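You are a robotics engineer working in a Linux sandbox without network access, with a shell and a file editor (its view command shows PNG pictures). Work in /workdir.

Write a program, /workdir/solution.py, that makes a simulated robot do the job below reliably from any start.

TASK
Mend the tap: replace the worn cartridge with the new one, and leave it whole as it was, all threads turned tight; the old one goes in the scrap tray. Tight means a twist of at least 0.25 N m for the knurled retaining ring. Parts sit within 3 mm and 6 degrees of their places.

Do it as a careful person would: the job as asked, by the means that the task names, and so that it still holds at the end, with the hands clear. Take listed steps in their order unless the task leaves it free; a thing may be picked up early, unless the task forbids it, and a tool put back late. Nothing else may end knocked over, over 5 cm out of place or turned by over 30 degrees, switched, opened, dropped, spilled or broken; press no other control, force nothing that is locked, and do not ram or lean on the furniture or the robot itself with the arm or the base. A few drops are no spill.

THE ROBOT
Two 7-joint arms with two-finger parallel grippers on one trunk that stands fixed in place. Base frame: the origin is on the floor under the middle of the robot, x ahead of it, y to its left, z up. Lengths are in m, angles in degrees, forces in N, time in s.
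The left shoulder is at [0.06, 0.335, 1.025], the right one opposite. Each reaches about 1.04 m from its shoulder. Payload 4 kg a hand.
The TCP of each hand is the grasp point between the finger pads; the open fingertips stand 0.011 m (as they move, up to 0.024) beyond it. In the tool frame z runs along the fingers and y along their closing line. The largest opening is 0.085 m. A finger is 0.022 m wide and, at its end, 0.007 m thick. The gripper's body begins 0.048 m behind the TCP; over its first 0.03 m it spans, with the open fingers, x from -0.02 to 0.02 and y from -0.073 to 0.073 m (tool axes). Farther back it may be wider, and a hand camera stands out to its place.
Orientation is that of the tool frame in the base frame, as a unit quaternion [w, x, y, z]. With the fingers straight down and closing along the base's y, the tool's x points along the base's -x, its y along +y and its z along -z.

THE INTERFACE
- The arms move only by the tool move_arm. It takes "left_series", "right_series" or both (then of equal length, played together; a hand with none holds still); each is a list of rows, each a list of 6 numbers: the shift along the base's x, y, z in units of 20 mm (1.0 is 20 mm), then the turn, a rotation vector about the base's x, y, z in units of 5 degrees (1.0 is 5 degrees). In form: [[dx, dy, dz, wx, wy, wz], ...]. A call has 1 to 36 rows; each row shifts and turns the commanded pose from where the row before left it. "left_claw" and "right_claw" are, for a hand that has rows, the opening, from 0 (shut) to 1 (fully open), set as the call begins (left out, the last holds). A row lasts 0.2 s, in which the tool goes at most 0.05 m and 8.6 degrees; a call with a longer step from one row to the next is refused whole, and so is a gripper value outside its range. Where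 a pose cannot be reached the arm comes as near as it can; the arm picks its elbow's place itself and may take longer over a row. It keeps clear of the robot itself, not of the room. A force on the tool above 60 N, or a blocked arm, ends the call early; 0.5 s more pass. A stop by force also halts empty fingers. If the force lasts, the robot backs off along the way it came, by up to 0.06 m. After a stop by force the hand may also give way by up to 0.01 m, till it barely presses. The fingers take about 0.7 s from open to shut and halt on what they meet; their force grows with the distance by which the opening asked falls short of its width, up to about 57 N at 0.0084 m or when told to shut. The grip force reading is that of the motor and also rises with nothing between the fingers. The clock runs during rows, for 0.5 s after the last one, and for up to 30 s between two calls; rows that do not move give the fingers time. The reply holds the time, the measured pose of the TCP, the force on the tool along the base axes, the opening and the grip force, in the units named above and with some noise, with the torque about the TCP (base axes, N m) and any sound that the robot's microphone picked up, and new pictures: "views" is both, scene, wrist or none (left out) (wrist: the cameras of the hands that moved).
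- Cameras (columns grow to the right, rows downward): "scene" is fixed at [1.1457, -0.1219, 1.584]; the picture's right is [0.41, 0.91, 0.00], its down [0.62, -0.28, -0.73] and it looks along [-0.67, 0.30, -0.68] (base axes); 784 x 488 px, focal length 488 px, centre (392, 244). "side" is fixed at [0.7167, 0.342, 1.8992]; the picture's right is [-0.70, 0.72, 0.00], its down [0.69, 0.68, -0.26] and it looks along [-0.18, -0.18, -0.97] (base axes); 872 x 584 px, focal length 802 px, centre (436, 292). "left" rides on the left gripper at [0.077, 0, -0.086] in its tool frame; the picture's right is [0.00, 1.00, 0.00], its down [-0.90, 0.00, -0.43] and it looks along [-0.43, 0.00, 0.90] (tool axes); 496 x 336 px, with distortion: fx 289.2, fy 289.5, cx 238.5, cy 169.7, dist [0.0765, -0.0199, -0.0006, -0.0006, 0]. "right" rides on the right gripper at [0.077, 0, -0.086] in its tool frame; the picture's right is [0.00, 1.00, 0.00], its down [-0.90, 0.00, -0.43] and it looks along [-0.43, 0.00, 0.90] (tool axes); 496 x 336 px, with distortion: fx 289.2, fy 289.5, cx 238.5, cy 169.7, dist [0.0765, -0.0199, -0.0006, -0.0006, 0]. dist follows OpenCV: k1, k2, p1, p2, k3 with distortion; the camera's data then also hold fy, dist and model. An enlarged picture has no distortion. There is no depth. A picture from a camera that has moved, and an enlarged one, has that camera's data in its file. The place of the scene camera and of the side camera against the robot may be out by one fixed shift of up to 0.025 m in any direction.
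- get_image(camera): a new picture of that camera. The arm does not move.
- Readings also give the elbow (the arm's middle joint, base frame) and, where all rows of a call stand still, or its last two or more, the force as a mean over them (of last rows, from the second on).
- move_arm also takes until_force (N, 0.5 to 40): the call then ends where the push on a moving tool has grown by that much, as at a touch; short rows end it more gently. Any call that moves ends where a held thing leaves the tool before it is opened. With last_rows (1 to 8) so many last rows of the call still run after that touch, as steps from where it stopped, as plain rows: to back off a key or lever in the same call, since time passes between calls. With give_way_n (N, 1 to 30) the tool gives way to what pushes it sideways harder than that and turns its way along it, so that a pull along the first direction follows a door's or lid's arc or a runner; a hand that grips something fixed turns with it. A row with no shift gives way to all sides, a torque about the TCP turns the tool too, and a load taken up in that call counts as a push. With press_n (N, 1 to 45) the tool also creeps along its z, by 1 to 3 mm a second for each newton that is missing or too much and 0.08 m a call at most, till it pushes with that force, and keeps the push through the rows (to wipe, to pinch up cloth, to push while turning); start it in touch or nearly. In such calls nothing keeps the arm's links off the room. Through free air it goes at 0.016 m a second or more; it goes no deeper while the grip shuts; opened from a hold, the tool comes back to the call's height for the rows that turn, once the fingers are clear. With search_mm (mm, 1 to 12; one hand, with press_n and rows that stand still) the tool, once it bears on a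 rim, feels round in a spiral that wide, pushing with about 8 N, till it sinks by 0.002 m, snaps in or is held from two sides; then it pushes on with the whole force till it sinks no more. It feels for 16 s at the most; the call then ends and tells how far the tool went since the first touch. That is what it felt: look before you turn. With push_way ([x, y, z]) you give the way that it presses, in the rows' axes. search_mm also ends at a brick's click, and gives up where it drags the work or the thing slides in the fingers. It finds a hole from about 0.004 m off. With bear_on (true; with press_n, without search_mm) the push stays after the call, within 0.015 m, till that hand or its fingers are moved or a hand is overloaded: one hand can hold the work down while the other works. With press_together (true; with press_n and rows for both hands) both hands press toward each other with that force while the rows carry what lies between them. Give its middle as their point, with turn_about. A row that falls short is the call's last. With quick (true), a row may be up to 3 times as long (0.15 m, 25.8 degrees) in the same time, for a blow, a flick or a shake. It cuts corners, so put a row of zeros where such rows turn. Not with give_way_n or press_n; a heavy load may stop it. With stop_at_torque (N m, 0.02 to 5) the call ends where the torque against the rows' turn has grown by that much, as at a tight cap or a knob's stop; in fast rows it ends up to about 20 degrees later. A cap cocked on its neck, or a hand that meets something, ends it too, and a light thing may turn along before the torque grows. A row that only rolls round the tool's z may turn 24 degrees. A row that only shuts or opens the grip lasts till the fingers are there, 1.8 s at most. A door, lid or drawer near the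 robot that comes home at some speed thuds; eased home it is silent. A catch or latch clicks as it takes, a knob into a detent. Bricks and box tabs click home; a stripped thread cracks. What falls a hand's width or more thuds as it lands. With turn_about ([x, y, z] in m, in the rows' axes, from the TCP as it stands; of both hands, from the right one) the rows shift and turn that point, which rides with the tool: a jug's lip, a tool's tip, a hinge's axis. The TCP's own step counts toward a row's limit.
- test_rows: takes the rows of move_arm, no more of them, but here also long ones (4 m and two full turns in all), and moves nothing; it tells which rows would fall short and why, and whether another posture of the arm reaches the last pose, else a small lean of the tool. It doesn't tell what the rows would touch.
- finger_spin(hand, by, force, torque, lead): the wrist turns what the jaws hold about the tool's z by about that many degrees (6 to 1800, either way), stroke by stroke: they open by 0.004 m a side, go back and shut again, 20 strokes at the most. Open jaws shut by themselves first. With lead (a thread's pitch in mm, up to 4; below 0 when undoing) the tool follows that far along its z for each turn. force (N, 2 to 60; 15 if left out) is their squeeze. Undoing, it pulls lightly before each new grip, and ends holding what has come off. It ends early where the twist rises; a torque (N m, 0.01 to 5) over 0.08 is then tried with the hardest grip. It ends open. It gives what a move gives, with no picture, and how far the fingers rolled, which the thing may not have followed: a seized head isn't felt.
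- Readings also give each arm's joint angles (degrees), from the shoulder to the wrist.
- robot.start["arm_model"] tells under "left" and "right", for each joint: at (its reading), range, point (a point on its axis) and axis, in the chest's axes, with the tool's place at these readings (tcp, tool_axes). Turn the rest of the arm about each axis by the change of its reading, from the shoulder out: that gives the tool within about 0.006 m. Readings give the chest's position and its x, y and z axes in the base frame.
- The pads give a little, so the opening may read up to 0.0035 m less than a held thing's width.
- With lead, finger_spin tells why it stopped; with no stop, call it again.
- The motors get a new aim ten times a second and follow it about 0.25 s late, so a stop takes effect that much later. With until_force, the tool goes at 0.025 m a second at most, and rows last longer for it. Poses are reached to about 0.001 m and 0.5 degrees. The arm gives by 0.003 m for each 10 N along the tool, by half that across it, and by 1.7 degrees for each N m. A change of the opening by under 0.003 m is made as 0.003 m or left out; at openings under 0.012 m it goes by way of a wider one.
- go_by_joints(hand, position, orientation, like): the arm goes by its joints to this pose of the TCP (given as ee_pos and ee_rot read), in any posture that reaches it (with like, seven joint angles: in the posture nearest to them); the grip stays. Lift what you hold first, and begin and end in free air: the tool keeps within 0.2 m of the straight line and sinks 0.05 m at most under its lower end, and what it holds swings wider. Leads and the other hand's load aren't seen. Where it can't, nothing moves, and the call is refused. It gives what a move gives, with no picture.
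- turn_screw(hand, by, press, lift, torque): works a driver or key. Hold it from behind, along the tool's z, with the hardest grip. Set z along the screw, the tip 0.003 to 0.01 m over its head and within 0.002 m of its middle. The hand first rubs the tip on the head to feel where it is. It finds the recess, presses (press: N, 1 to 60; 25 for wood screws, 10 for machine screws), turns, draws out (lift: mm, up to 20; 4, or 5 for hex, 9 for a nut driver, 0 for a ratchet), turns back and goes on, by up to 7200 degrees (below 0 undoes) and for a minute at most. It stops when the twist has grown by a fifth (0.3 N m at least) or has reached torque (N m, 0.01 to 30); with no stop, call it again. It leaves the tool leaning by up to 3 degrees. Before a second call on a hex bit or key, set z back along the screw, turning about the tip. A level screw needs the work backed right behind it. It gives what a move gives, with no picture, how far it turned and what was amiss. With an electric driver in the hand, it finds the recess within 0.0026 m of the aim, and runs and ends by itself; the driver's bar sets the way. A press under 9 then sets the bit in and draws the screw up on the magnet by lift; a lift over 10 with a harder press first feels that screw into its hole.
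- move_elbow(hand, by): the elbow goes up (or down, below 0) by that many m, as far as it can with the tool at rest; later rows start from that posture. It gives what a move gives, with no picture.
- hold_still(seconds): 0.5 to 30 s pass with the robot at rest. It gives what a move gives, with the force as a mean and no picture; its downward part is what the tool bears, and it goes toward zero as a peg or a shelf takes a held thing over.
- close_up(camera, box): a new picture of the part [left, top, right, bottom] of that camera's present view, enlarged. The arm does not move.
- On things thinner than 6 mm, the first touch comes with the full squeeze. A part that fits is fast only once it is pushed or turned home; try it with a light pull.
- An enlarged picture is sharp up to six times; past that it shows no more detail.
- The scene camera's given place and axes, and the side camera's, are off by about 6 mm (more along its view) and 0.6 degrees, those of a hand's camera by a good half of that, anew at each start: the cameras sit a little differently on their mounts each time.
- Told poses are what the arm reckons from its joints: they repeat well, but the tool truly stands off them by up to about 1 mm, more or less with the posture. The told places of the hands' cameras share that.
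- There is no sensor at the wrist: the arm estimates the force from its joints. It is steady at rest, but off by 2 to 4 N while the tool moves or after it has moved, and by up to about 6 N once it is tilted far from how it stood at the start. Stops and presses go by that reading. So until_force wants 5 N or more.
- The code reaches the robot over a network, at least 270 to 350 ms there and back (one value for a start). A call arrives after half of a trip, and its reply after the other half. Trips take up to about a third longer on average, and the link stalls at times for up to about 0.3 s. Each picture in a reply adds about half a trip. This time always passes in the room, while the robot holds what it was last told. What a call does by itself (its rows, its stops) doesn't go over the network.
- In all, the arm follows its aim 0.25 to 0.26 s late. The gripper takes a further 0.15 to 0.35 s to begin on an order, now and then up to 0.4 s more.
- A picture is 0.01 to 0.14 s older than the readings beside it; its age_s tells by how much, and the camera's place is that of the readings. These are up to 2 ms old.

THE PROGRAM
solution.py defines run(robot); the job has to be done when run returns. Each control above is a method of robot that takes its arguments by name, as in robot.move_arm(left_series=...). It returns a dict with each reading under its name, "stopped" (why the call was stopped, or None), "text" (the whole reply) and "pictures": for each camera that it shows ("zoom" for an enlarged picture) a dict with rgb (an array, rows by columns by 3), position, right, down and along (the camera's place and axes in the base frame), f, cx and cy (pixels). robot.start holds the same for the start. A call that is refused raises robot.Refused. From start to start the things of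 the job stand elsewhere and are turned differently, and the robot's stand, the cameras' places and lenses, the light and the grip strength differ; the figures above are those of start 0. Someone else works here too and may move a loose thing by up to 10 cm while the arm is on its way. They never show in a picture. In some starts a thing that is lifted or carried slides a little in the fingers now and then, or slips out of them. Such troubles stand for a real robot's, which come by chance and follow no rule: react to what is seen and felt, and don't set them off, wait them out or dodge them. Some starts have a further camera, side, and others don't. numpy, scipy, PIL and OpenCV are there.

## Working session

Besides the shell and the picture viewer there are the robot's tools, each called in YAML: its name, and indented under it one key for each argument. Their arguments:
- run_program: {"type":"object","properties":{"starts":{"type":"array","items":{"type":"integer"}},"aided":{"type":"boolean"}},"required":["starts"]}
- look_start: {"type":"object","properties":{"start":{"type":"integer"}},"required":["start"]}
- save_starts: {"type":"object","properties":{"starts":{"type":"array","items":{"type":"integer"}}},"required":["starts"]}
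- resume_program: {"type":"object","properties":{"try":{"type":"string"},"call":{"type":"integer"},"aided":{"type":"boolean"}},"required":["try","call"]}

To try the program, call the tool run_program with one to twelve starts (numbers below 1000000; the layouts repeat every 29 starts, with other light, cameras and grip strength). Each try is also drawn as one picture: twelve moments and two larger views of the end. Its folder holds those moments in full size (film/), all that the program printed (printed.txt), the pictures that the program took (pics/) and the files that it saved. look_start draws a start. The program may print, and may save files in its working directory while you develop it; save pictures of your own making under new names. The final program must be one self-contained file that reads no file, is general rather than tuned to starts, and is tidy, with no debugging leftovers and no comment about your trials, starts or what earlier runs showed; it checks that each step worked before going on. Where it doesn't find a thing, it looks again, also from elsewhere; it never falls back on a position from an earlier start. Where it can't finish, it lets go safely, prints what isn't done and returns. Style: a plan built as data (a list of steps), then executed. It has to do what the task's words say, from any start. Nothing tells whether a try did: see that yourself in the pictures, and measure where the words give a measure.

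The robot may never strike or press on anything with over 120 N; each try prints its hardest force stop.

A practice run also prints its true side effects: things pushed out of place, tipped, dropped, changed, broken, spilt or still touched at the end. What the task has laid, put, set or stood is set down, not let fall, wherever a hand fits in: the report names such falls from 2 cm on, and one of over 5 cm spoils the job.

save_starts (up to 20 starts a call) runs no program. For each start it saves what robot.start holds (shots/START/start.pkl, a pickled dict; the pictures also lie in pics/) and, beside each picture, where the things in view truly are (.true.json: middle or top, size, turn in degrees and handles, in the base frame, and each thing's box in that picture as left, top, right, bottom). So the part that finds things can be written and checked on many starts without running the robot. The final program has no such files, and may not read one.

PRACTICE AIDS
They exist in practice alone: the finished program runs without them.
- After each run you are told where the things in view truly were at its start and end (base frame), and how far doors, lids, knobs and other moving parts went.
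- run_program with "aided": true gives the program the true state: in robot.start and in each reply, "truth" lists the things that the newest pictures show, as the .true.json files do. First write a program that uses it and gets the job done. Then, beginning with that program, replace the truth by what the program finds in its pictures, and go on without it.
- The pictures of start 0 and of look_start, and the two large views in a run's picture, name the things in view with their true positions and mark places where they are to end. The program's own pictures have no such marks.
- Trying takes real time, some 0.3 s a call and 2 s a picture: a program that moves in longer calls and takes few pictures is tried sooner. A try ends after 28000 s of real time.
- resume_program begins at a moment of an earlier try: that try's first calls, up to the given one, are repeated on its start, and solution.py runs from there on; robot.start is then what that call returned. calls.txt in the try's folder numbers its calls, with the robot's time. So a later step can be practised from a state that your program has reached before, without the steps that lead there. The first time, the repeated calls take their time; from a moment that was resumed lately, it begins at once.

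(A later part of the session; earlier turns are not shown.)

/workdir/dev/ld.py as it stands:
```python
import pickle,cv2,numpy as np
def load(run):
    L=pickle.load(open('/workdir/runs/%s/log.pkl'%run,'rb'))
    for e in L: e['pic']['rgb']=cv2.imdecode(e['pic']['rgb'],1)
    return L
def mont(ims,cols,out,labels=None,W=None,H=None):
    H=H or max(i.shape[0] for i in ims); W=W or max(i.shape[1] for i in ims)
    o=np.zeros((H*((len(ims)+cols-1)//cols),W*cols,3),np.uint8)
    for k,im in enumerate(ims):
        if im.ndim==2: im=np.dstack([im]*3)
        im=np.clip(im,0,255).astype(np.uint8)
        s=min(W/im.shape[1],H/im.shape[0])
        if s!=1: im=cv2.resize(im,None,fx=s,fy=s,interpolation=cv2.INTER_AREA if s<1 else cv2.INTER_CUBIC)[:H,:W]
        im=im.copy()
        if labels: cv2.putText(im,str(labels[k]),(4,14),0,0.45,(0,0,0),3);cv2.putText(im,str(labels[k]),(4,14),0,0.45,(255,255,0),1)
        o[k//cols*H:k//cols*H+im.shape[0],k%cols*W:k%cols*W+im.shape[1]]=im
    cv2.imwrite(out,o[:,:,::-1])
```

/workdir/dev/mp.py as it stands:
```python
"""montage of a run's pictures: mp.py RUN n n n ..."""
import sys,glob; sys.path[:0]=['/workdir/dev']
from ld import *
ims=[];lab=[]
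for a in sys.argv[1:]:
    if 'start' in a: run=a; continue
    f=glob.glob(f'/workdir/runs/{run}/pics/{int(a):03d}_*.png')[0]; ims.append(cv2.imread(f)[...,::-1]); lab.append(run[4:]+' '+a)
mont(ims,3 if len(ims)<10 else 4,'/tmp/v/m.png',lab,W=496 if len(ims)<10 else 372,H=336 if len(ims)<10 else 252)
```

run_program:
  starts: [1012,1013,1014,1015,1016,1017,1018,1019,1020,1021,1022,1023]

```text
start 1012: the program ran to its end; ended at 4224 s after 1382 calls; force stops 0; side effects: none; picture: runs/051_start1012/film.png
truly, at the start (base frame, m): new cartridge middle [0.707, 0.125, 0.885], turned 147.0 degrees; knurled retaining ring middle [0.654, 0.258, 0.962], turned -45.0 degrees; mixer handle middle [0.639, 0.273, 0.991], turned -45.0 degrees; mixer tap scrap top [0.849, 0.069, 0.854], turned -26.0 degrees; mixer tap middle [0.607, 0.284, 0.912], turned -45.0 degrees
truly, at the end (base frame, m): new cartridge middle [0.707, 0.125, 0.885], turned 147.0 degrees; knurled retaining ring middle [0.654, 0.258, 0.962], turned -45.0 degrees; mixer handle middle [0.49, 0.504, 0.886], turned 99.0 degrees; worn cartridge middle [0.654, 0.258, 0.963], turned -45.0 degrees; mixer tap scrap top [0.849, 0.069, 0.854], turned -26.0 degrees; water hammer damper middle [0.308, 0.527, 0.896], turned -45.0 degrees; damper holder middle [0.308, 0.527, 0.858], turned -45.0 degrees; green handwheel middle [0.252, 0.575, 0.861], turned -45.0 degrees; appliance valve middle [0.308, 0.65, 0.881], turned -20.0 degrees; stop end middle [0.357, 0.612, 0.866], turned -45.0 degrees; yellow handwheel middle [0.159, 0.668, 0.861], turned -45.0 degrees; appliance valve middle [0.222, 0.736, 0.881], turned -35.0 degrees
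truly, parts that move: handles drawer slides from 0 (shut) to 359 (open) mm: 0 at the start, 0 to 0 on the way, 0 at the end; appliance tester switch turns from 0 (shut) to 24 (open) degrees: -0 at the start, -0 to -0 on the way, -0 at the end; vice jaw slides from 0 (shut) to 60 (open) mm: 30 at the start, 30 to 30 on the way, 30 at the end; vice handle turns from 0 (shut) to 3600 (open) degrees: 1800 at the start, 1800 to 1800 on the way, 1800 at the end; appliance test button slides from 0 (shut) to 4 (open) mm: -0 at the start, -0 to -0 on the way, -0 at the end; wedges drawer slides from 0 (shut) to 133 (open) mm: 0 at the start, 0 to 0 on the way, 0 at the end; heat gun switch turns from 0 (shut) to 24 (open) degrees: -0 at the start, -0 to -0 on the way, -0 at the end; odds drawer slides from 0 (shut) to 133 (open) mm: 0 at the start, 0 to 0 on the way, 0 at the end
done: find the tap
done: measure the tap
done: find the new cartridge and the scrap tray
pull the handle off: it slipped out of the fingers
pull the handle off: it slipped out of the fingers
pull the handle off: the fingers met something on their way to the handle
pull the handle off: the handle is no longer where it was seen
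pull the handle off: the handle is no longer where it was seen
pull the handle off: there is no room within reach
pull the handle off: there is no room within reach
pull the handle off: there is no room within reach
pull the handle off: there is no room within reach
pull the handle off: the handle is no longer where it was seen
pull the handle off: there is no room within reach
pull the handle off: there is no room within reach
pull the handle off: there is no room within reach
pull the handle off: there is no room within reach
pull the handle off: the handle is no longer where it was seen
pull the handle off: there is no room within reach
pull the handle off: there is no room within reach
pull the handle off: there is no room within reach
pull the handle off: there is no room within reach
pull the handle off: the handle is no longer where it was seen
pull the handle off: the handle is no longer where it was seen
not done: pull the handle off; unscrew the ring; put the worn cartridge in the scrap tray; put the new cartridge in; set the ring on; screw the ring down; tighten the ring; set the handle on; press the handle home; take the hands clear

start 1013: the program ran to its end; ended at 750 s after 333 calls; force stops 0; side effects: none; picture: runs/051_start1013/film.png
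truly, at the start (base frame, m): new cartridge middle [0.388, -0.037, 0.885], turned -97.0 degrees; knurled retaining ring middle [0.612, 0.053, 0.962], turned -135.0 degrees; mixer handle middle [0.626, 0.068, 0.991], turned -135.0 degrees; mixer tap scrap top [0.466, -0.124, 0.854], turned -141.0 degrees; scrap tray middle [0.466, -0.124, 0.864], turned -141.0 degrees; vice jaw middle [0.529, -0.347, 0.931], slid to 0.03 (shut 0.0, open 0.06); mixer tap middle [0.637, 0.1, 0.912], turned -135.0 degrees; vice handle middle [0.471, -0.406, 0.925], turned to 1800.0 degrees (shut 0.0, open 3600.0); flat pencil middle [0.673, -0.078, 0.853], turned -127.0 degrees
truly, at the end (base frame, m): new cartridge middle [0.612, 0.052, 0.963], turned -94.0 degrees; knurled retaining ring middle [0.612, 0.053, 0.962], turned 172.0 degrees; mixer handle middle [0.626, 0.068, 0.991], turned -135.0 degrees; worn cartridge middle [0.468, -0.121, 0.89], turned -155.0 degrees; mixer tap scrap top [0.466, -0.124, 0.854], turned -141.0 degrees; vice handle middle [0.471, -0.406, 0.925], turned to 1800.0 degrees (shut 0.0, open 3600.0); vice jaw middle [0.529, -0.347, 0.931], slid to 0.03 (shut 0.0, open 0.06)
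truly, parts that move: vice jaw slides from 0 (shut) to 60 (open) mm: 30 at the start, 30 to 30 on the way, 30 at the end; vice handle turns from 0 (shut) to 3600 (open) degrees: 1800 at the start, 1800 to 1800 on the way, 1800 at the end; appliance tester switch turns from 0 (shut) to 24 (open) degrees: -0 at the start, -0 to -0 on the way, -0 at the end; appliance test button slides from 0 (shut) to 4 (open) mm: -0 at the start, -0 to -0 on the way, -0 at the end; handles drawer slides from 0 (shut) to 359 (open) mm: 0 at the start, 0 to 0 on the way, 0 at the end
done: find the tap
done: measure the tap
done: find the new cartridge and the scrap tray
done: pull the handle off
done: unscrew the ring
done: put the worn cartridge in the scrap tray
done: put the new cartridge in
set the ring on: it slipped out of the fingers
done: set the ring on
done: screw the ring down
the ring holds a twist of 0.63 N m
done: tighten the ring
done: set the handle on
done: press the handle home
done: take the hands clear

start 1014: the program ran to its end; ended at 647 s after 293 calls; force stops 0; side effects: none; picture: runs/051_start1014/film.png
truly, at the start (base frame, m): new cartridge middle [0.58, -0.507, 0.885], turned 171.0 degrees; knurled retaining ring middle [0.645, -0.38, 0.962], turned -90.0 degrees; mixer handle middle [0.645, -0.359, 0.991], turned -90.0 degrees; mixer tap scrap top [0.637, -0.624, 0.854], turned -87.0 degrees; water hammer damper middle [0.59, 0.055, 0.896], turned -90.0 degrees; damper holder middle [0.59, 0.055, 0.858], turned -90.0 degrees; green handwheel middle [0.585, 0.128, 0.861], turned -90.0 degrees; stop end middle [0.685, 0.08, 0.866], turned -90.0 degrees; appliance valve middle [0.678, 0.141, 0.881], turned -65.0 degrees
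truly, at the end (base frame, m): new cartridge middle [0.644, -0.38, 0.963], turned 162.0 degrees; knurled retaining ring middle [0.645, -0.38, 0.962], turned -87.0 degrees; mixer handle middle [0.644, -0.359, 0.991], turned -89.0 degrees; worn cartridge middle [0.639, -0.623, 0.89], turned -111.0 degrees; mixer tap scrap top [0.637, -0.624, 0.854], turned -87.0 degrees
truly, parts that move: handles drawer slides from 0 (shut) to 359 (open) mm: 0 at the start, 0 to 0 on the way, 0 at the end; vice jaw slides from 0 (shut) to 60 (open) mm: 30 at the start, 30 to 30 on the way, 30 at the end; appliance tester switch turns from 0 (shut) to 24 (open) degrees: -0 at the start, -0 to -0 on the way, -0 at the end; appliance test button slides from 0 (shut) to 4 (open) mm: -0 at the start, -0 to -0 on the way, -0 at the end; vice handle turns from 0 (shut) to 3600 (open) degrees: 1800 at the start, 1800 to 1800 on the way, 1800 at the end; heat gun switch turns from 0 (shut) to 24 (open) degrees: -0 at the start, -0 to -0 on the way, -0 at the end; abrasives drawer slides from 0 (shut) to 359 (open) mm: 0 at the start, 0 to 0 on the way, 0 at the end
done: find the tap
done: measure the tap
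done: find the new cartridge and the scrap tray
done: pull the handle off
done: unscrew the ring
done: put the worn cartridge in the scrap tray
done: put the new cartridge in
done: set the ring on
done: screw the ring down
the ring holds a twist of 0.50 N m
done: tighten the ring
done: set the handle on
done: press the handle home
done: take the hands clear

start 1015: the program ran to its end; ended at 641 s after 288 calls; force stops 0; side effects: none; picture: runs/051_start1015/film.png
truly, at the start (base frame, m): new cartridge middle [0.637, 0.144, 0.885], turned -108.0 degrees; knurled retaining ring middle [0.583, 0.329, 0.962], turned -45.0 degrees; mixer handle middle [0.568, 0.344, 0.991], turned -45.0 degrees; mixer tap scrap top [0.829, 0.177, 0.854], turned -53.0 degrees
truly, at the end (base frame, m): new cartridge middle [0.583, 0.329, 0.963], turned -94.0 degrees; knurled retaining ring middle [0.583, 0.329, 0.962], turned -74.0 degrees; mixer handle middle [0.568, 0.344, 0.991], turned -45.0 degrees; worn cartridge middle [0.833, 0.177, 0.89], turned -56.0 degrees; mixer tap scrap top [0.829, 0.177, 0.854], turned -53.0 degrees; water hammer damper middle [0.237, 0.598, 0.896], turned -45.0 degrees; damper holder middle [0.237, 0.598, 0.858], turned -45.0 degrees; stop end middle [0.286, 0.682, 0.866], turned -45.0 degrees; green handwheel middle [0.181, 0.646, 0.861], turned -45.0 degrees; appliance valve middle [0.237, 0.721, 0.881], turned -20.0 degrees; spotlight with spliced lead middle [0.588, 0.545, 0.88], turned -41.0 degrees
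truly, parts that move: handles drawer slides from 0 (shut) to 359 (open) mm: 0 at the start, 0 to 0 on the way, 0 at the end; appliance tester switch turns from 0 (shut) to 24 (open) degrees: -0 at the start, -0 to -0 on the way, -0 at the end; vice jaw slides from 0 (shut) to 60 (open) mm: 30 at the start, 30 to 30 on the way, 30 at the end; vice handle turns from 0 (shut) to 3600 (open) degrees: 1800 at the start, 1800 to 1800 on the way, 1800 at the end; appliance test button slides from 0 (shut) to 4 (open) mm: -0 at the start, -0 to -0 on the way, -0 at the end; heat gun switch turns from 0 (shut) to 24 (open) degrees: -0 at the start, -0 to -0 on the way, -0 at the end; abrasives drawer slides from 0 (shut) to 359 (open) mm: 0 at the start, 0 to 0 on the way, 0 at the end
done: find the tap
done: measure the tap
done: find the new cartridge and the scrap tray
done: pull the handle off
done: unscrew the ring
done: put the worn cartridge in the scrap tray
done: put the new cartridge in
done: set the ring on
done: screw the ring down
the ring holds a twist of 0.52 N m
done: tighten the ring
done: set the handle on
done: press the handle home
done: take the hands clear

start 1016: the program ran to its end; ended at 633 s after 278 calls; force stops 0; side effects: none; picture: runs/051_start1016/film.png
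truly, at the start (base frame, m): new cartridge middle [0.634, 0.036, 0.885], turned 162.0 degrees; knurled retaining ring middle [0.545, 0.22, 0.962], turned -90.0 degrees; mixer handle middle [0.545, 0.241, 0.991], turned -90.0 degrees; mixer tap scrap top [0.49, -0.005, 0.854], turned 117.0 degrees; scrap tray middle [0.49, -0.005, 0.864], turned 117.0 degrees; mixer tap middle [0.53, 0.271, 0.912], turned -90.0 degrees
truly, at the end (base frame, m): new cartridge middle [0.545, 0.22, 0.963], turned 160.0 degrees; knurled retaining ring middle [0.545, 0.22, 0.962], turned -56.0 degrees; mixer handle middle [0.545, 0.241, 0.991], turned -89.0 degrees; worn cartridge middle [0.492, -0.002, 0.89], turned -112.0 degrees; mixer tap scrap top [0.49, -0.005, 0.854], turned 117.0 degrees; water hammer damper middle [0.49, 0.655, 0.896], turned -90.0 degrees
truly, parts that move: handles drawer slides from 0 (shut) to 359 (open) mm: 0 at the start, 0 to 0 on the way, 0 at the end; appliance tester switch turns from 0 (shut) to 24 (open) degrees: -0 at the start, -0 to -0 on the way, -0 at the end; vice jaw slides from 0 (shut) to 60 (open) mm: 30 at the start, 30 to 30 on the way, 30 at the end; appliance test button slides from 0 (shut) to 4 (open) mm: -0 at the start, -0 to -0 on the way, -0 at the end; vice handle turns from 0 (shut) to 3600 (open) degrees: 1800 at the start, 1800 to 1800 on the way, 1800 at the end; heat gun switch turns from 0 (shut) to 24 (open) degrees: -0 at the start, -0 to -0 on the way, -0 at the end; abrasives drawer slides from 0 (shut) to 359 (open) mm: 0 at the start, 0 to 0 on the way, 0 at the end
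done: find the tap
done: measure the tap
done: find the new cartridge and the scrap tray
done: pull the handle off
done: unscrew the ring
done: put the worn cartridge in the scrap tray
done: put the new cartridge in
done: set the ring on
done: screw the ring down
the ring holds a twist of 0.55 N m
done: tighten the ring
done: set the handle on
done: press the handle home
done: take the hands clear

start 1017: the program ran to its end; ended at 649 s after 280 calls; force stops 0; side effects: none; picture: runs/051_start1017/film.png
truly, at the start (base frame, m): new cartridge middle [0.347, -0.186, 0.885], turned -13.0 degrees; knurled retaining ring middle [0.541, -0.088, 0.962], turned -135.0 degrees; mixer handle middle [0.556, -0.073, 0.991], turned -135.0 degrees; mixer tap scrap top [0.39, -0.299, 0.854], turned -134.0 degrees; scrap tray middle [0.39, -0.299, 0.864], turned -134.0 degrees; mixer tap middle [0.567, -0.041, 0.912], turned -135.0 degrees; vice jaw middle [0.459, -0.489, 0.931], slid to 0.03 (shut 0.0, open 0.06); vice handle middle [0.4, -0.547, 0.925], turned to 1800.0 degrees (shut 0.0, open 3600.0); flat pencil middle [0.603, -0.219, 0.853], turned -127.0 degrees; 13 amp plug fuse middle [0.665, -0.297, 0.853], turned -115.0 degrees
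truly, at the end (base frame, m): new cartridge middle [0.541, -0.089, 0.963], turned 27.0 degrees; knurled retaining ring middle [0.54, -0.089, 0.962], turned -162.0 degrees; mixer handle middle [0.555, -0.074, 0.991], turned -134.0 degrees; worn cartridge middle [0.391, -0.296, 0.89], turned -156.0 degrees; mixer tap scrap top [0.39, -0.299, 0.854], turned -134.0 degrees; vice handle middle [0.4, -0.547, 0.925], turned to 1800.0 degrees (shut 0.0, open 3600.0); vice jaw middle [0.459, -0.489, 0.931], slid to 0.03 (shut 0.0, open 0.06); scrap tray middle [0.39, -0.299, 0.864], turned -134.0 degrees
truly, parts that move: vice jaw slides from 0 (shut) to 60 (open) mm: 30 at the start, 30 to 30 on the way, 30 at the end; vice handle turns from 0 (shut) to 3600 (open) degrees: 1800 at the start, 1800 to 1800 on the way, 1800 at the end; handles drawer slides from 0 (shut) to 359 (open) mm: 0 at the start, 0 to 0 on the way, 0 at the end; appliance tester switch turns from 0 (shut) to 24 (open) degrees: -0 at the start, -0 to -0 on the way, -0 at the end; spares drawer slides from 0 (shut) to 133 (open) mm: 0 at the start, 0 to 0 on the way, 0 at the end; tester socket left switch turns from 0 (shut) to 24 (open) degrees: 24 at the start, 24 to 24 on the way, 24 at the end; tester socket right switch turns from 0 (shut) to 24 (open) degrees: 24 at the start, 24 to 24 on the way, 24 at the end; appliance test button slides from 0 (shut) to 4 (open) mm: -0 at the start, -0 to -0 on the way, -0 at the end
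done: find the tap
done: measure the tap
done: find the new cartridge and the scrap tray
done: pull the handle off
done: unscrew the ring
done: put the worn cartridge in the scrap tray
done: put the new cartridge in
done: set the ring on
done: screw the ring down
the ring holds a twist of 0.62 N m
done: tighten the ring
done: set the handle on
done: press the handle home
done: take the hands clear

start 1018: the program ran to its end; ended at 660 s after 287 calls; force stops 0; side effects: none; picture: runs/051_start1018/film.png
truly, at the start (base frame, m): new cartridge middle [0.452, 0.021, 0.885], turned 20.0 degrees; knurled retaining ring middle [0.612, 0.053, 0.962], turned -135.0 degrees; mixer handle middle [0.626, 0.068, 0.991], turned -135.0 degrees; mixer tap scrap top [0.464, -0.136, 0.854], turned -155.0 degrees; scrap tray middle [0.464, -0.136, 0.864], turned -155.0 degrees; vice jaw middle [0.53, -0.347, 0.931], slid to 0.03 (shut 0.0, open 0.06); vice handle middle [0.471, -0.406, 0.925], turned to 1800.0 degrees (shut 0.0, open 3600.0); mixer tap middle [0.637, 0.1, 0.912], turned -135.0 degrees
truly, at the end (base frame, m): new cartridge middle [0.612, 0.053, 0.963], turned 34.0 degrees; knurled retaining ring middle [0.612, 0.053, 0.962], turned -67.0 degrees; mixer handle middle [0.627, 0.068, 0.991], turned -135.0 degrees; worn cartridge middle [0.466, -0.134, 0.89], turned -157.0 degrees; mixer tap scrap top [0.464, -0.136, 0.854], turned -155.0 degrees; vice handle middle [0.471, -0.406, 0.925], turned to 1800.0 degrees (shut 0.0, open 3600.0); vice jaw middle [0.53, -0.347, 0.931], slid to 0.03 (shut 0.0, open 0.06)
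truly, parts that move: vice jaw slides from 0 (shut) to 60 (open) mm: 30 at the start, 30 to 30 on the way, 30 at the end; vice handle turns from 0 (shut) to 3600 (open) degrees: 1800 at the start, 1800 to 1800 on the way, 1800 at the end; handles drawer slides from 0 (shut) to 359 (open) mm: 0 at the start, 0 to 0 on the way, 0 at the end; appliance tester switch turns from 0 (shut) to 24 (open) degrees: -0 at the start, -0 to -0 on the way, -0 at the end; appliance test button slides from 0 (shut) to 4 (open) mm: -0 at the start, -0 to -0 on the way, -0 at the end; abrasives drawer slides from 0 (shut) to 359 (open) mm: 0 at the start, 0 to 0 on the way, 0 at the end
done: find the tap
done: measure the tap
done: find the new cartridge and the scrap tray
done: pull the handle off
done: unscrew the ring
done: put the worn cartridge in the scrap tray
done: put the new cartridge in
done: set the ring on
done: screw the ring down
the ring holds a twist of 0.66 N m
done: tighten the ring
done: set the handle on
done: press the handle home
done: take the hands clear

start 1019: the program ran to its end; ended at 663 s after 282 calls; force stops 0; side effects: none; picture: runs/051_start1019/film.png
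truly, at the start (base frame, m): new cartridge middle [0.352, -0.096, 0.885], turned -146.0 degrees; knurled retaining ring middle [0.612, 0.053, 0.962], turned -135.0 degrees; mixer handle middle [0.626, 0.068, 0.991], turned -135.0 degrees; mixer tap scrap top [0.471, -0.112, 0.854], turned -140.0 degrees; mixer tap middle [0.637, 0.1, 0.912], turned -135.0 degrees; scrap tray middle [0.471, -0.112, 0.864], turned -140.0 degrees; vice jaw middle [0.529, -0.347, 0.931], slid to 0.03 (shut 0.0, open 0.06); vice handle middle [0.471, -0.406, 0.925], turned to 1800.0 degrees (shut 0.0, open 3600.0)
truly, at the end (base frame, m): new cartridge middle [0.612, 0.053, 0.963], turned -62.0 degrees; knurled retaining ring middle [0.612, 0.053, 0.962], turned -149.0 degrees; mixer handle middle [0.626, 0.068, 0.991], turned -134.0 degrees; worn cartridge middle [0.472, -0.109, 0.89], turned -151.0 degrees; mixer tap scrap top [0.471, -0.112, 0.854], turned -140.0 degrees; vice handle middle [0.471, -0.406, 0.925], turned to 1800.0 degrees (shut 0.0, open 3600.0); vice jaw middle [0.529, -0.347, 0.931], slid to 0.03 (shut 0.0, open 0.06)
truly, parts that move: vice jaw slides from 0 (shut) to 60 (open) mm: 30 at the start, 30 to 30 on the way, 30 at the end; vice handle turns from 0 (shut) to 3600 (open) degrees: 1800 at the start, 1800 to 1800 on the way, 1800 at the end; handles drawer slides from 0 (shut) to 359 (open) mm: 0 at the start, 0 to 0 on the way, 0 at the end; appliance tester switch turns from 0 (shut) to 24 (open) degrees: -0 at the start, -0 to -0 on the way, -0 at the end; appliance test button slides from 0 (shut) to 4 (open) mm: -0 at the start, -0 to -0 on the way, -0 at the end
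done: find the tap
done: measure the tap
done: find the new cartridge and the scrap tray
done: pull the handle off
done: unscrew the ring
done: put the worn cartridge in the scrap tray
done: put the new cartridge in
done: set the ring on
done: screw the ring down
the ring holds a twist of 0.52 N m
done: tighten the ring
done: set the handle on
done: press the handle home
done: take the hands clear

start 1020: the program ran to its end; ended at 1018 s after 449 calls; force stops 0; side effects: none; picture: runs/051_start1020/film.png
truly, at the start (base frame, m): new cartridge middle [0.505, -0.028, 0.885], turned -85.0 degrees; knurled retaining ring middle [0.545, 0.12, 0.962], turned -90.0 degrees; mixer handle middle [0.545, 0.141, 0.991], turned -90.0 degrees; mixer tap scrap top [0.584, -0.14, 0.854], turned -89.0 degrees; mixer tap middle [0.53, 0.171, 0.912], turned -90.0 degrees; scrap tray middle [0.584, -0.14, 0.864], turned -89.0 degrees; water hammer damper middle [0.49, 0.555, 0.896], turned -90.0 degrees; spotlight with spliced lead middle [0.701, 0.269, 0.88], turned -86.0 degrees; damper holder middle [0.49, 0.555, 0.858], turned -90.0 degrees
truly, at the end (base frame, m): new cartridge middle [0.545, 0.12, 0.963], turned 124.0 degrees; knurled retaining ring middle [0.545, 0.12, 0.962], turned -66.0 degrees; mixer handle middle [0.545, 0.141, 0.991], turned -90.0 degrees; worn cartridge middle [0.587, -0.14, 0.89], turned -106.0 degrees; mixer tap scrap top [0.584, -0.14, 0.854], turned -89.0 degrees; water hammer damper middle [0.49, 0.555, 0.896], turned -90.0 degrees; damper holder middle [0.49, 0.555, 0.858], turned -90.0 degrees; green handwheel middle [0.485, 0.628, 0.861], turned -90.0 degrees
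truly, parts that move: handles drawer slides from 0 (shut) to 359 (open) mm: 0 at the start, 0 to 0 on the way, 0 at the end; appliance tester switch turns from 0 (shut) to 24 (open) degrees: -0 at the start, -0 to -0 on the way, -0 at the end; vice jaw slides from 0 (shut) to 60 (open) mm: 30 at the start, 30 to 30 on the way, 30 at the end; appliance test button slides from 0 (shut) to 4 (open) mm: -0 at the start, -0 to -0 on the way, -0 at the end; vice handle turns from 0 (shut) to 3600 (open) degrees: 1800 at the start, 1800 to 1800 on the way, 1800 at the end; heat gun switch turns from 0 (shut) to 24 (open) degrees: -0 at the start, -0 to -0 on the way, -0 at the end; abrasives drawer slides from 0 (shut) to 359 (open) mm: 0 at the start, 0 to 0 on the way, 0 at the end; palm sander switch turns from 0 (shut) to 24 (open) degrees: 0 at the start, 0 to 0 on the way, 0 at the end
done: find the tap
done: measure the tap
done: find the new cartridge and the scrap tray
done: pull the handle off
done: unscrew the ring
done: put the worn cartridge in the scrap tray
put the new cartridge in: it slipped out of the fingers
put the new cartridge in: it slipped out of the fingers
done: put the new cartridge in
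done: set the ring on
done: screw the ring down
the ring holds a twist of 0.52 N m
done: tighten the ring
done: set the handle on
done: press the handle home
done: take the hands clear

start 1021: the program ran to its end; ended at 761 s after 342 calls; force stops 0; side effects: none; picture: runs/051_start1021/film.png
truly, at the start (base frame, m): new cartridge middle [0.554, 0.126, 0.885], turned 150.0 degrees; knurled retaining ring middle [0.595, 0.27, 0.962], turned -90.0 degrees; mixer handle middle [0.595, 0.291, 0.991], turned -90.0 degrees; mixer tap scrap top [0.596, 0.015, 0.854], turned -82.0 degrees; scrap tray middle [0.596, 0.015, 0.864], turned -82.0 degrees; mixer tap middle [0.58, 0.321, 0.912], turned -90.0 degrees; vice jaw middle [0.82, -0.071, 0.931], slid to 0.03 (shut 0.0, open 0.06); vice handle middle [0.82, -0.154, 0.925], turned to 1800.0 degrees (shut 0.0, open 3600.0)
truly, at the end (base frame, m): new cartridge middle [0.595, 0.271, 0.963], turned 163.0 degrees; knurled retaining ring middle [0.595, 0.27, 0.962], turned -92.0 degrees; mixer handle middle [0.595, 0.291, 0.991], turned -90.0 degrees; worn cartridge middle [0.599, 0.019, 0.89], turned -113.0 degrees; mixer tap scrap top [0.596, 0.015, 0.854], turned -82.0 degrees
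truly, parts that move: vice jaw slides from 0 (shut) to 60 (open) mm: 30 at the start, 30 to 30 on the way, 30 at the end; vice handle turns from 0 (shut) to 3600 (open) degrees: 1800 at the start, 1800 to 1800 on the way, 1800 at the end; handles drawer slides from 0 (shut) to 359 (open) mm: 0 at the start, 0 to 0 on the way, 0 at the end; heat gun switch turns from 0 (shut) to 24 (open) degrees: -0 at the start, -0 to -0 on the way, -0 at the end; abrasives drawer slides from 0 (shut) to 359 (open) mm: 0 at the start, 0 to 0 on the way, 0 at the end
done: find the tap
done: measure the tap
done: find the new cartridge and the scrap tray
done: pull the handle off
done: unscrew the ring
done: put the worn cartridge in the scrap tray
done: put the new cartridge in
done: set the ring on
done: screw the ring down
the ring holds a twist of 0.46 N m
done: tighten the ring
set the handle on: the handle is no longer where it was seen
done: set the handle on
done: press the handle home
done: take the hands clear

start 1022: the program ran to its end; ended at 778 s after 330 calls; force stops 0; side effects: none; picture: runs/051_start1022/film.png
truly, at the start (base frame, m): new cartridge middle [0.466, 0.052, 0.885], turned -52.0 degrees; knurled retaining ring middle [0.612, 0.124, 0.962], turned -135.0 degrees; mixer handle middle [0.626, 0.139, 0.991], turned -135.0 degrees; mixer tap scrap top [0.402, -0.032, 0.854], turned -141.0 degrees; scrap tray middle [0.402, -0.032, 0.864], turned -141.0 degrees; vice jaw middle [0.53, -0.277, 0.931], slid to 0.03 (shut 0.0, open 0.06); vice handle middle [0.471, -0.335, 0.925], turned to 1800.0 degrees (shut 0.0, open 3600.0); mixer tap middle [0.637, 0.171, 0.912], turned -135.0 degrees; flat pencil middle [0.673,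 -0.007, 0.853], turned -127.0 degrees
truly, at the end (base frame, m): new cartridge middle [0.611, 0.124, 0.963], turned 2.0 degrees; knurled retaining ring middle [0.611, 0.124, 0.962], turned -63.0 degrees; mixer handle middle [0.626, 0.138, 0.991], turned -136.0 degrees; worn cartridge middle [0.403, -0.029, 0.89], turned -161.0 degrees; mixer tap scrap top [0.402, -0.032, 0.854], turned -141.0 degrees; vice handle middle [0.471, -0.335, 0.925], turned to 1800.0 degrees (shut 0.0, open 3600.0); vice jaw middle [0.53, -0.277, 0.931], slid to 0.03 (shut 0.0, open 0.06)
truly, parts that move: vice jaw slides from 0 (shut) to 60 (open) mm: 30 at the start, 30 to 30 on the way, 30 at the end; vice handle turns from 0 (shut) to 3600 (open) degrees: 1800 at the start, 1800 to 1800 on the way, 1800 at the end; handles drawer slides from 0 (shut) to 359 (open) mm: 0 at the start, 0 to 0 on the way, 0 at the end; appliance tester switch turns from 0 (shut) to 24 (open) degrees: -0 at the start, -0 to -0 on the way, -0 at the end; appliance test button slides from 0 (shut) to 4 (open) mm: -0 at the start, -0 to -0 on the way, -0 at the end; spares drawer slides from 0 (shut) to 133 (open) mm: 0 at the start, 0 to 0 on the way, 0 at the end; abrasives drawer slides from 0 (shut) to 359 (open) mm: 0 at the start, 0 to 0 on the way, 0 at the end
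done: find the tap
done: measure the tap
done: find the new cartridge and the scrap tray
done: pull the handle off
done: unscrew the ring
done: put the worn cartridge in the scrap tray
done: put the new cartridge in
done: set the ring on
done: screw the ring down
the ring holds a twist of 0.52 N m
done: tighten the ring
set the handle on: the handle is no longer where it was seen
done: set the handle on
done: press the handle home
done: take the hands clear

start 1023: the program ran to its end; ended at 643 s after 290 calls; force stops 0; side effects: none; picture: runs/051_start1023/film.png
truly, at the start (base frame, m): new cartridge middle [0.479, 0.098, 0.885], turned -163.0 degrees; knurled retaining ring middle [0.545, 0.22, 0.962], turned -90.0 degrees; mixer handle middle [0.545, 0.241, 0.991], turned -90.0 degrees; mixer tap scrap top [0.577, -0.049, 0.854], turned -99.0 degrees; mixer tap middle [0.53, 0.271, 0.912], turned -90.0 degrees; scrap tray middle [0.577, -0.049, 0.864], turned -99.0 degrees; water hammer damper middle [0.49, 0.655, 0.896], turned -90.0 degrees; spotlight with spliced lead middle [0.701, 0.37, 0.88], turned -86.0 degrees; damper holder middle [0.49, 0.655, 0.858], turned -90.0 degrees; flat pencil middle [0.681, 0.171, 0.853], turned -82.0 degrees
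truly, at the end (base frame, m): new cartridge middle [0.546, 0.22, 0.963], turned -171.0 degrees; knurled retaining ring middle [0.545, 0.22, 0.962], turned -90.0 degrees; mixer handle middle [0.545, 0.241, 0.991], turned -90.0 degrees; worn cartridge middle [0.58, -0.045, 0.89], turned -114.0 degrees; mixer tap scrap top [0.577, -0.049, 0.854], turned -99.0 degrees; water hammer damper middle [0.49, 0.655, 0.896], turned -90.0 degrees
truly, parts that move: handles drawer slides from 0 (shut) to 359 (open) mm: 0 at the start, 0 to 0 on the way, 0 at the end; appliance tester switch turns from 0 (shut) to 24 (open) degrees: -0 at the start, -0 to -0 on the way, -0 at the end; vice jaw slides from 0 (shut) to 60 (open) mm: 30 at the start, 30 to 30 on the way, 30 at the end; appliance test button slides from 0 (shut) to 4 (open) mm: -0 at the start, -0 to -0 on the way, -0 at the end; vice handle turns from 0 (shut) to 3600 (open) degrees: 1800 at the start, 1800 to 1800 on the way, 1800 at the end; heat gun switch turns from 0 (shut) to 24 (open) degrees: -0 at the start, -0 to -0 on the way, -0 at the end; abrasives drawer slides from 0 (shut) to 359 (open) mm: 0 at the start, 0 to 0 on the way, 0 at the end
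done: find the tap
done: measure the tap
done: find the new cartridge and the scrap tray
done: pull the handle off
done: unscrew the ring
done: put the worn cartridge in the scrap tray
done: put the new cartridge in
done: set the ring on
done: screw the ring down
the ring holds a twist of 0.56 N m
done: tighten the ring
done: set the handle on
done: press the handle home
done: take the hands clear
```

View /workdir/runs/051_start1012/film.png

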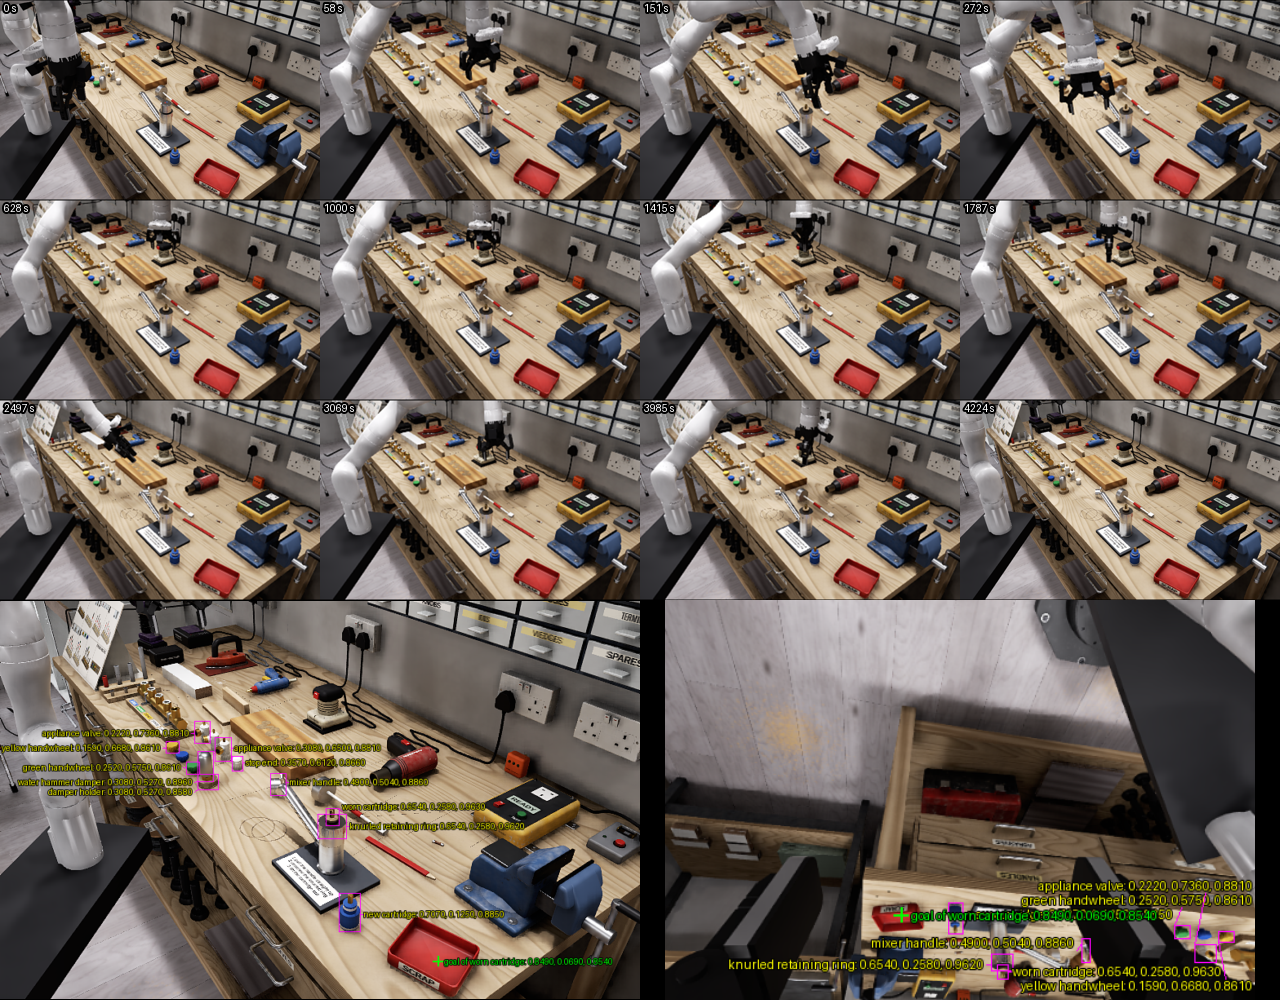

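```bash
cd /workdir; ls runs/051_start1012/pics | grep png | sed 's/.png//; s/_left//; s/_zoom/z/' | sort -n | tr '\n' ' ' | cut -c1-2400; cat dev/log.py dev/log2.py dev/rs.py dev/ev.sh
```

```text
000 000_right 000_scene 000_side 005_scene 006 007_right 010 013 015 018 020 023 026 028 032 035 036z 038 041 043 046 047z 050 051z 065 067 070 072 074 077 080 082 084 087 089 091 094 095z 097 098z 101 102z 106 107z 115 125 126z 129 132 134 136 139 141 143 145 148 151 153 155 158 159z 161 162z 164 165z 168 169z 172 173z 183 185 187 190 192 194 196 198 200 203 205 207 209 210z 213 214z 216 217z 220 221z 223 224z 226 227z 230 231z 234 235z 237 238z 242 243z 245 246z 248 249z 252 253z 256 257z 259 260z 263 264z 267 268z 270 271z 275 276z 278 279z 281 282z 286 287z 289 290z 292 293z 296 298z 307 308z 310 312 315 317 319 322 324 326 328 331 333 335 337 338z 340 341z 344 345z 348 349z 352 353z 356 357z 359 360z 362 363z 365 366z 370 371z 373 374z 376 377z 380 381z 383 384z 387 388z 390 391z 393 394z 396 397z 400 401z 403 404z 407 408z 410 411z 413 414z 416 417z 421 422z 427 428z 430 432 434 436 438 440 443 445 447 449 451 454 456 457z 459 460z 462 463z 465 466z 468 469z 471 472z 475 476z 479 480z 482 483z 485 486z 488 489z 491 492z 495 496z 498 499z 501 502z 505 506z 508 509z 511 512z 515 516z 518 519z 521 522z 524 525z 528 529z 531 532z 544 547 549 551 553 555 558 560 562 564 566 568 571 572z 574 575z 577 578z 580 581z 583 584z 586 587z 589 590z 592 593z 596 597z 599 600z 602 603z 605 606z 608 609z 611 612z 614 615z 618 619z 621 622z 624 625z 627 628z 631 632z 634 635z 637 638z 641 642z 644 645z 649 650z 655 656z 658 660 662 664 666 668 670 672 674 676 678 680 682 683z 685 686z 688 689z 692 693z 695 696z 698 699z 701 702z 705 706z 708 709z 711 712z 714 715z 717 718z 721 722z 725 726z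 728 729z 731 732z 734 735z 737 738z 740 741z 744 745z 747 748z 750 751z 754 755z 757 758z 761 762z 773 775 777 779 781 783 785 787 790 792 794 796 799 800z 802 803z 805 806z 808 809z 811 812z 814 815z 817 818z 820 821z 823 824z 826 827z 829 830z 832 833z 836 837z 840 841z 843 844z 846 847z 849 850z 852 853z 855 856z 858 859z 861 862z 864 865z 867 868z 870 871z 875 876z 881 882z 884 886 888 890 892 894 896 898 900 903 905 907 909 910z 912 913z 915 916z 918 919z 921 922z 924 925z 928 929z 931 932z 935 936z 938 939z 942 943z 946 947z 950 951z 953 954z 956 957z 959 960z 962 963z 965 966z 968 969z 973 974z 976 977z 979 980z 982 983z 985 986z 989 990z 1001 1004 1006 1008 1010 1012 1014 1016 1018 1020 1022 1024 1027 1028z 1030 1031z 1033 1034z 1037 1038z 1040 1041z 1043 1044z 1046 1047z 104


# ---- practice logging (not part of the final program)
import pickle as _pk, time as _tm
_LOG=[]; _TRUE={}; _TAG=['']
class _Spy:
    def __init__(s,robot):
        s._r=robot; s.Refused=robot.Refused; s.start=dict(robot.start); s.n=0; s.last={}
        if 'arm_model' not in s.start:
            s.start['arm_model']=_pk.load(open('/workdir/shots/0/start.pkl','rb'))['arm_model']
        s._keep('start',{},robot.start)
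    def _keep(s,name,k,r):
        T={t['name']:t for t in r.get('truth',[])}; _TRUE.update(T)
        if 'clock' in r and 'left_ee_pos' in r: s.last={a:b for a,b in r.items() if a not in('pictures','truth','arm_model')}
        for c,p in r.get('pictures',{}).items():
            q=dict(p); q['rgb']=cv2.imencode('.png',p['rgb'])[1]
            _LOG.append(dict(n=s.n,tag=_TAG[0],cam=k.get('camera',c),zoom=c=='zoom',pic=q,truth=T,reply=s.last))
    def __getattr__(s,name):
        f=getattr(s._r,name)
        def g(**k):
            s.n+=1
            try: r=f(**k)
            except s.Refused as e:
                _CALLS.append('%d %s REFUSED %s'%(s.n,name,e)); raise
            s._keep(name,k,r)
            h=k.get('hand') or ('left' if 'left_series' in k else 'right' if 'right_series' in k else None)
            if h and h+'_ee_pos' in r:
                P=frame(r[h+'_ee_pos'],Rotation.from_quat(np.roll(r[h+'_ee_rot'],-1)).as_matrix()); y,l=yaw_and_lean(P)
                ex=[l_[:110] for l_ in r['text'].split('\n') if not l_.startswith(('clock','left_','right_','chest','left joints allow','right joints allow')) and 'changed by as much' not in l_]
                o={a:(np.round(np.sum(b,0)*[20,20,20,5,5,5],1).tolist() if 'series' in a else round(b,3) if isinstance(b,float) else b) for a,b in k.items() if a not in('hand','position','orientation','like')}
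                _CALLS.append('%d t%.0f %s %s -> %s y%.1f l%.1f F%s Tz%.2f w%.4f g%.0f j3 %.0f %s'%(s.n,r['clock'],name[:9],' '.join('%s=%s'%(a.split('_')[-1],b) for a,b in o.items()),r[h+'_ee_pos'],wrap(y),norm(l),r[h+'_ft_force'],r[h+'_wrist_torque'][2],r[h+'_width'],r[h+'_grip_force'],r[h+'_joint angles'][2],ex or ''))
            else: _CALLS.append('%d %s %s [pic %d]'%(s.n,name,k.get('camera',''),len(_LOG)-1))
            return r
        return g
_CALLS=[]
def say(*a):
    t=' '.join(str(x) for x in a); _CALLS.append('# '+t)
_run=run
def run(robot):
    try: _run(_Spy(robot))
    finally:
        _pk.dump(_LOG,open('log.pkl','wb')); open('trace.txt','w').write('\n'.join(_CALLS)+'\n')
_NM={'handle':'mixer handle','ring':'knurled retaining ring','worn cartridge':'worn cartridge','new cartridge':'new cartridge'}
_CEN={'handle':(0.021,0,0.017),'ring':(0,0,0.0098),'worn cartridge':(0,0,0.035),'new cartridge':(0,0,0.035)}
def _cmp(part,pose):
    if pose is None: return 'None'
    t=_TRUE.get(_NM[part.name]); s='%s tilt %.1f'%(np.round(spot(pose),4).tolist(),tilt_of(pose))
    if t: s+=' err %s true tilt %d'%(np.round((carried(pose,[_CEN[part.name]])[0]-t['centre'])*1000,1).tolist(),t['tilt'])+(' yaw err %.1f'%wrap(yaw_of(pose)-t['yaw']-180) if part is HANDLE else '')
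    return s
_print=print
def print(*a):
    say(*a)
    if not str(a[0]).startswith('done'): _print(*a)
def _wrap(o,n,f):
    g=getattr(o,n) if o else globals()[n]
    def w(*a,**k):
        r=g(*a,**k); f(r,*a,**k); return r
    setattr(o,n,w) if o else globals().__setitem__(n,w)
def _uv(j,p): return np.round(carried(inverse(j.tap),[p])[0],3).tolist()
def _state(job):
    return _pk.loads(_pk.dumps(dict(mount=job.arm.mount,tap=job.tap,tray=job.tray,poses={p.name:x for p,x in job.poses.items()},arm=job.arm.name,step=_TAG[0],sounds=job.arm.sounds,homes=job.homes,fallen=[p.name for p in job.fallen],blocked=job.blocked,old_rods=job.old_rods,pic=len(_LOG),call=job.robot.n,ground=dict(vars(job.ground),points=None,to_thing=None,to_brink=None,votes=job.ground.votes.astype('f2')))))
_M=[]; _C=[]; _SE=[]
_wrap(None,'merit',lambda r,*a:_M.append(round(float(r[0]),2)))
def _ms():
    o=str(_M[-1:]); _M.clear(); return o
_wrap(Job,'find',lambda r,j,v,part,*a:say('pin ' if a[1:] else 'find',part.name,_ms(),_cmp(part,j.poses[part] if r else None),('over seat %.1f'%(1000*j.over_seat(part,j.poses[part])) if r and j.is_on_tap(j.poses[part]) else '')))
_wrap(None,'merit',lambda r,*a:_C.append((round(float(r[0]),2),int(tilt_of(r[1])),np.round(spot(r[1]),3).tolist())))
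def _mo(name):
    g=getattr(Job,name)
    def w(j,part,*a):
        _C.clear(); t=_tm.time(); st=_state(j); r=g(j,part,*a); out=[]
        for c in sorted(_C,key=lambda c:-c[0]):
            if not any(abs(c[1]-o[1])<30 and norm(np.subtract(c[2],o[2]))<0.01 for o in out): out.append(c)
        say(name,part.name,'at',_uv(j,a[0])[:2] if a else '','%.2f'%r[0],'%.0fs'%(_tm.time()-t),_cmp(part,r[1]),[o[:2] for o in out[:3]])
        _SE.append(dict(st,kind=name,part=part.name,place=a[0] if a else None,changes=a[1].astype('f2') if a else None,result=r,truth=dict(_TRUE))); _pk.dump(_SE,open('searches.pkl','wb'))
        return r
    setattr(Job,name,w)
_mo('make_out'); _mo('make_out_on_tap')
_wrap(Ground,'changes',lambda r,g,*a:cv2.imwrite('my_changes_%d.png'%len(_LOG),np.dstack([r*255,r*255,np.maximum(r*255,(g.to_thing==0)*70)]).astype(np.uint8)))
_wrap(None,'held_pose',lambda r,v,c,part,e:say('held',part.name,'q %.2f'%r[0],_cmp(part,r[1]),'vs expected',np.round((spot(r[1])-spot(e))@v.tool[:3,:3]*1000,1).tolist()))
_wrap(Job,'track_tap',lambda r,j,*a:say('tap',r,np.round(spot(j.on_tap(0.11)),4).tolist(),round(yaw_of(j.tap),1)))
_wrap(Job,'choose_grasp',lambda r,j,part,pose:pose is j.poses[part] and not j.is_on_tap(pose) and (say('choice',part.name,_uv(j,part.middle(pose)),'twist %.0f lean %d'%(wrap(r[0]-j.outward(pose)),r[1]),'crowd %.3f'%j.crowding(grasp_pose(part,pose,*r)[None],part,AXIAL)[0]) if r else say('choice',part.name,_uv(j,part.middle(pose)),'NONE')))
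_wrap(Job,'shove',lambda r,j,part:say('SHOVED',part.name))
_NP=[0]
def _pl(r,j):
    m=j.held.middle(r)
    say('place',j.held.name,_uv(j,m),'tilt %.0f inland %.3f reach %.2f room %.3f crowd %.3f'%(tilt_of(r),j.ground.inland(m),norm((m-j.arm.linkage.shoulder)[:2]),j.ground.room(m),j.crowding(j.tool_for(r)[None],j.held,AXIAL+VERTICAL)[0]))
_wrap(Job,'choose_place',_pl)
_at=attempt; _OLD=[0]
def attempt(job,action,*d):
    _TAG[0]=action.__name__+(' '+d[0].name if d and isinstance(d[0],Part) else '')
    if job.ground is not None:
        _ST[job.robot.n]=_state(job); _pk.dump(_ST,open('states.pkl','wb'))
        if _OLD[0]!=len(job.old_views):
            _OLD[0]=len(job.old_views); _pk.dump([(v.picture,v.tool) for v in job.old_views],open('old.pkl','wb'))
    say('STEP',_TAG[0],'after call',job.robot.n); r=_at(job,action,*d)
    if action.__name__=='measure_tap':
        t=_TRUE.get('knurled retaining ring'); say('mount',np.round(job.arm.mount*[1e3,1e3,1e3,1,1,1],2).tolist(),'tap',np.round(spot(job.on_tap(0.112)),4).tolist(),'tilt %.2f'%tilt_of(job.tap),t and t['centre'])
    return r
_ST={}
def _rt(r,j,a,b,lean):
    _NP[0]+=1; say('route',_NP[0],np.round(r,3).tolist(),'lean %.0f'%lean)
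    b=j.ground.to_thing>0
    im=np.dstack([b*120+(j.ground.to_brink>0)*100,np.clip(j.ground.to_thing*2500,0,255),b*120]).astype(np.uint8); px=lambda p:tuple(int(x) for x in ((p-j.ground.points[0,0])/j.ground.STEP)[1::-1])
    cv2.circle(im,px(r[2]),12,(0,0,255)); cv2.polylines(im,[np.array([px(p) for p in r])],False,(0,0,255))
    for p in r: cv2.putText(im,'%d'%round(p[2]*1000),px(p),0,0.35,(255,255,255))
    cv2.imwrite('my_ground_%d.png'%_NP[0],im)
_wrap(Job,'route',_rt)
_wrap(Job,'tray_cover',lambda r,j,v:say('tray cover %.3f'%r,np.round(spot(j.tray),3).tolist()))


# ---- resume harness (practice only)
import pickle as _p2
_RUN,_CALL=open('/workdir/dev/resume.txt').read().split()[:2]
_S=_p2.load(open(f'/workdir/runs/{_RUN}/states.pkl','rb'))[int(_CALL)]
_PARTS={p.name:p for p in (HANDLE,RING,WORN,NEW)}
_init=Job.__init__
def _resumed(j,robot):
    _init(j,robot); robot.n=int(_CALL)
    j.arm=[a for a in j.arms if a.name==_S['arm']][0]; j.arm.mount[:]=_S['mount']; j.arm.sounds=list(_S['sounds'])
    j.homes=dict(_S.get('homes',{}))
    j.tap,j.tray=_S['tap'],_S['tray']; j.poses={_PARTS[n]:x for n,x in _S['poses'].items()}
    g=j.ground=Ground.__new__(Ground); vars(g).update(_S['ground']); j.bench=g.centre[2]
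    side=span(g.HALF,g.STEP); g.points=(g.centre+grid(side,side,[0])).reshape(len(side),len(side),3)
    g.votes=g.votes.astype('f8'); g.vote(0); j.fallen={_PARTS[n] for n in _S.get('fallen',[])}
    j.blocked=list(_S['blocked']); j.old_rods=_S['old_rods']
    j.old_views=[View(p,j.arm.mount,t,0.085) for p,t in _p2.load(open(f'/workdir/runs/{_RUN}/old.pkl','rb'))]
Job.__init__=_resumed
_names=[s[1].__name__+(' '+s[2].name if len(s)>2 else '') for s in PLAN]
PLAN[:]=PLAN[_names.index(_S['step']):]
#!/bin/sh
# events of a trace: drops, searches, choices, troubles
grep -E "^#|left the tool|REFUSED" /workdir/runs/$1/trace.txt | grep -vE "^# (done|tap True|grasp|route|mount|tray cover|STEP recover|held|STEP (find|measure|screw|tighten|press|stand))" | sed -E 's/^[0-9]+ t[0-9]+ move_arm.*-> (\[[^]]*\]).*left the tool.*/# SLIP \1/; s/\[[0-9.]+, -?[0-9.]+, [0-9.]+\] tilt/tilt/; s/^# //; s/ cartridge//g' | cut -c1-${2:-170}
```

```bash
cd /workdir; python3 dev/mp.py 051_start1012 94 106 115 125 158 172 173 209 296 298 307 421 427 531 761 989
```

```text
(no output)
```

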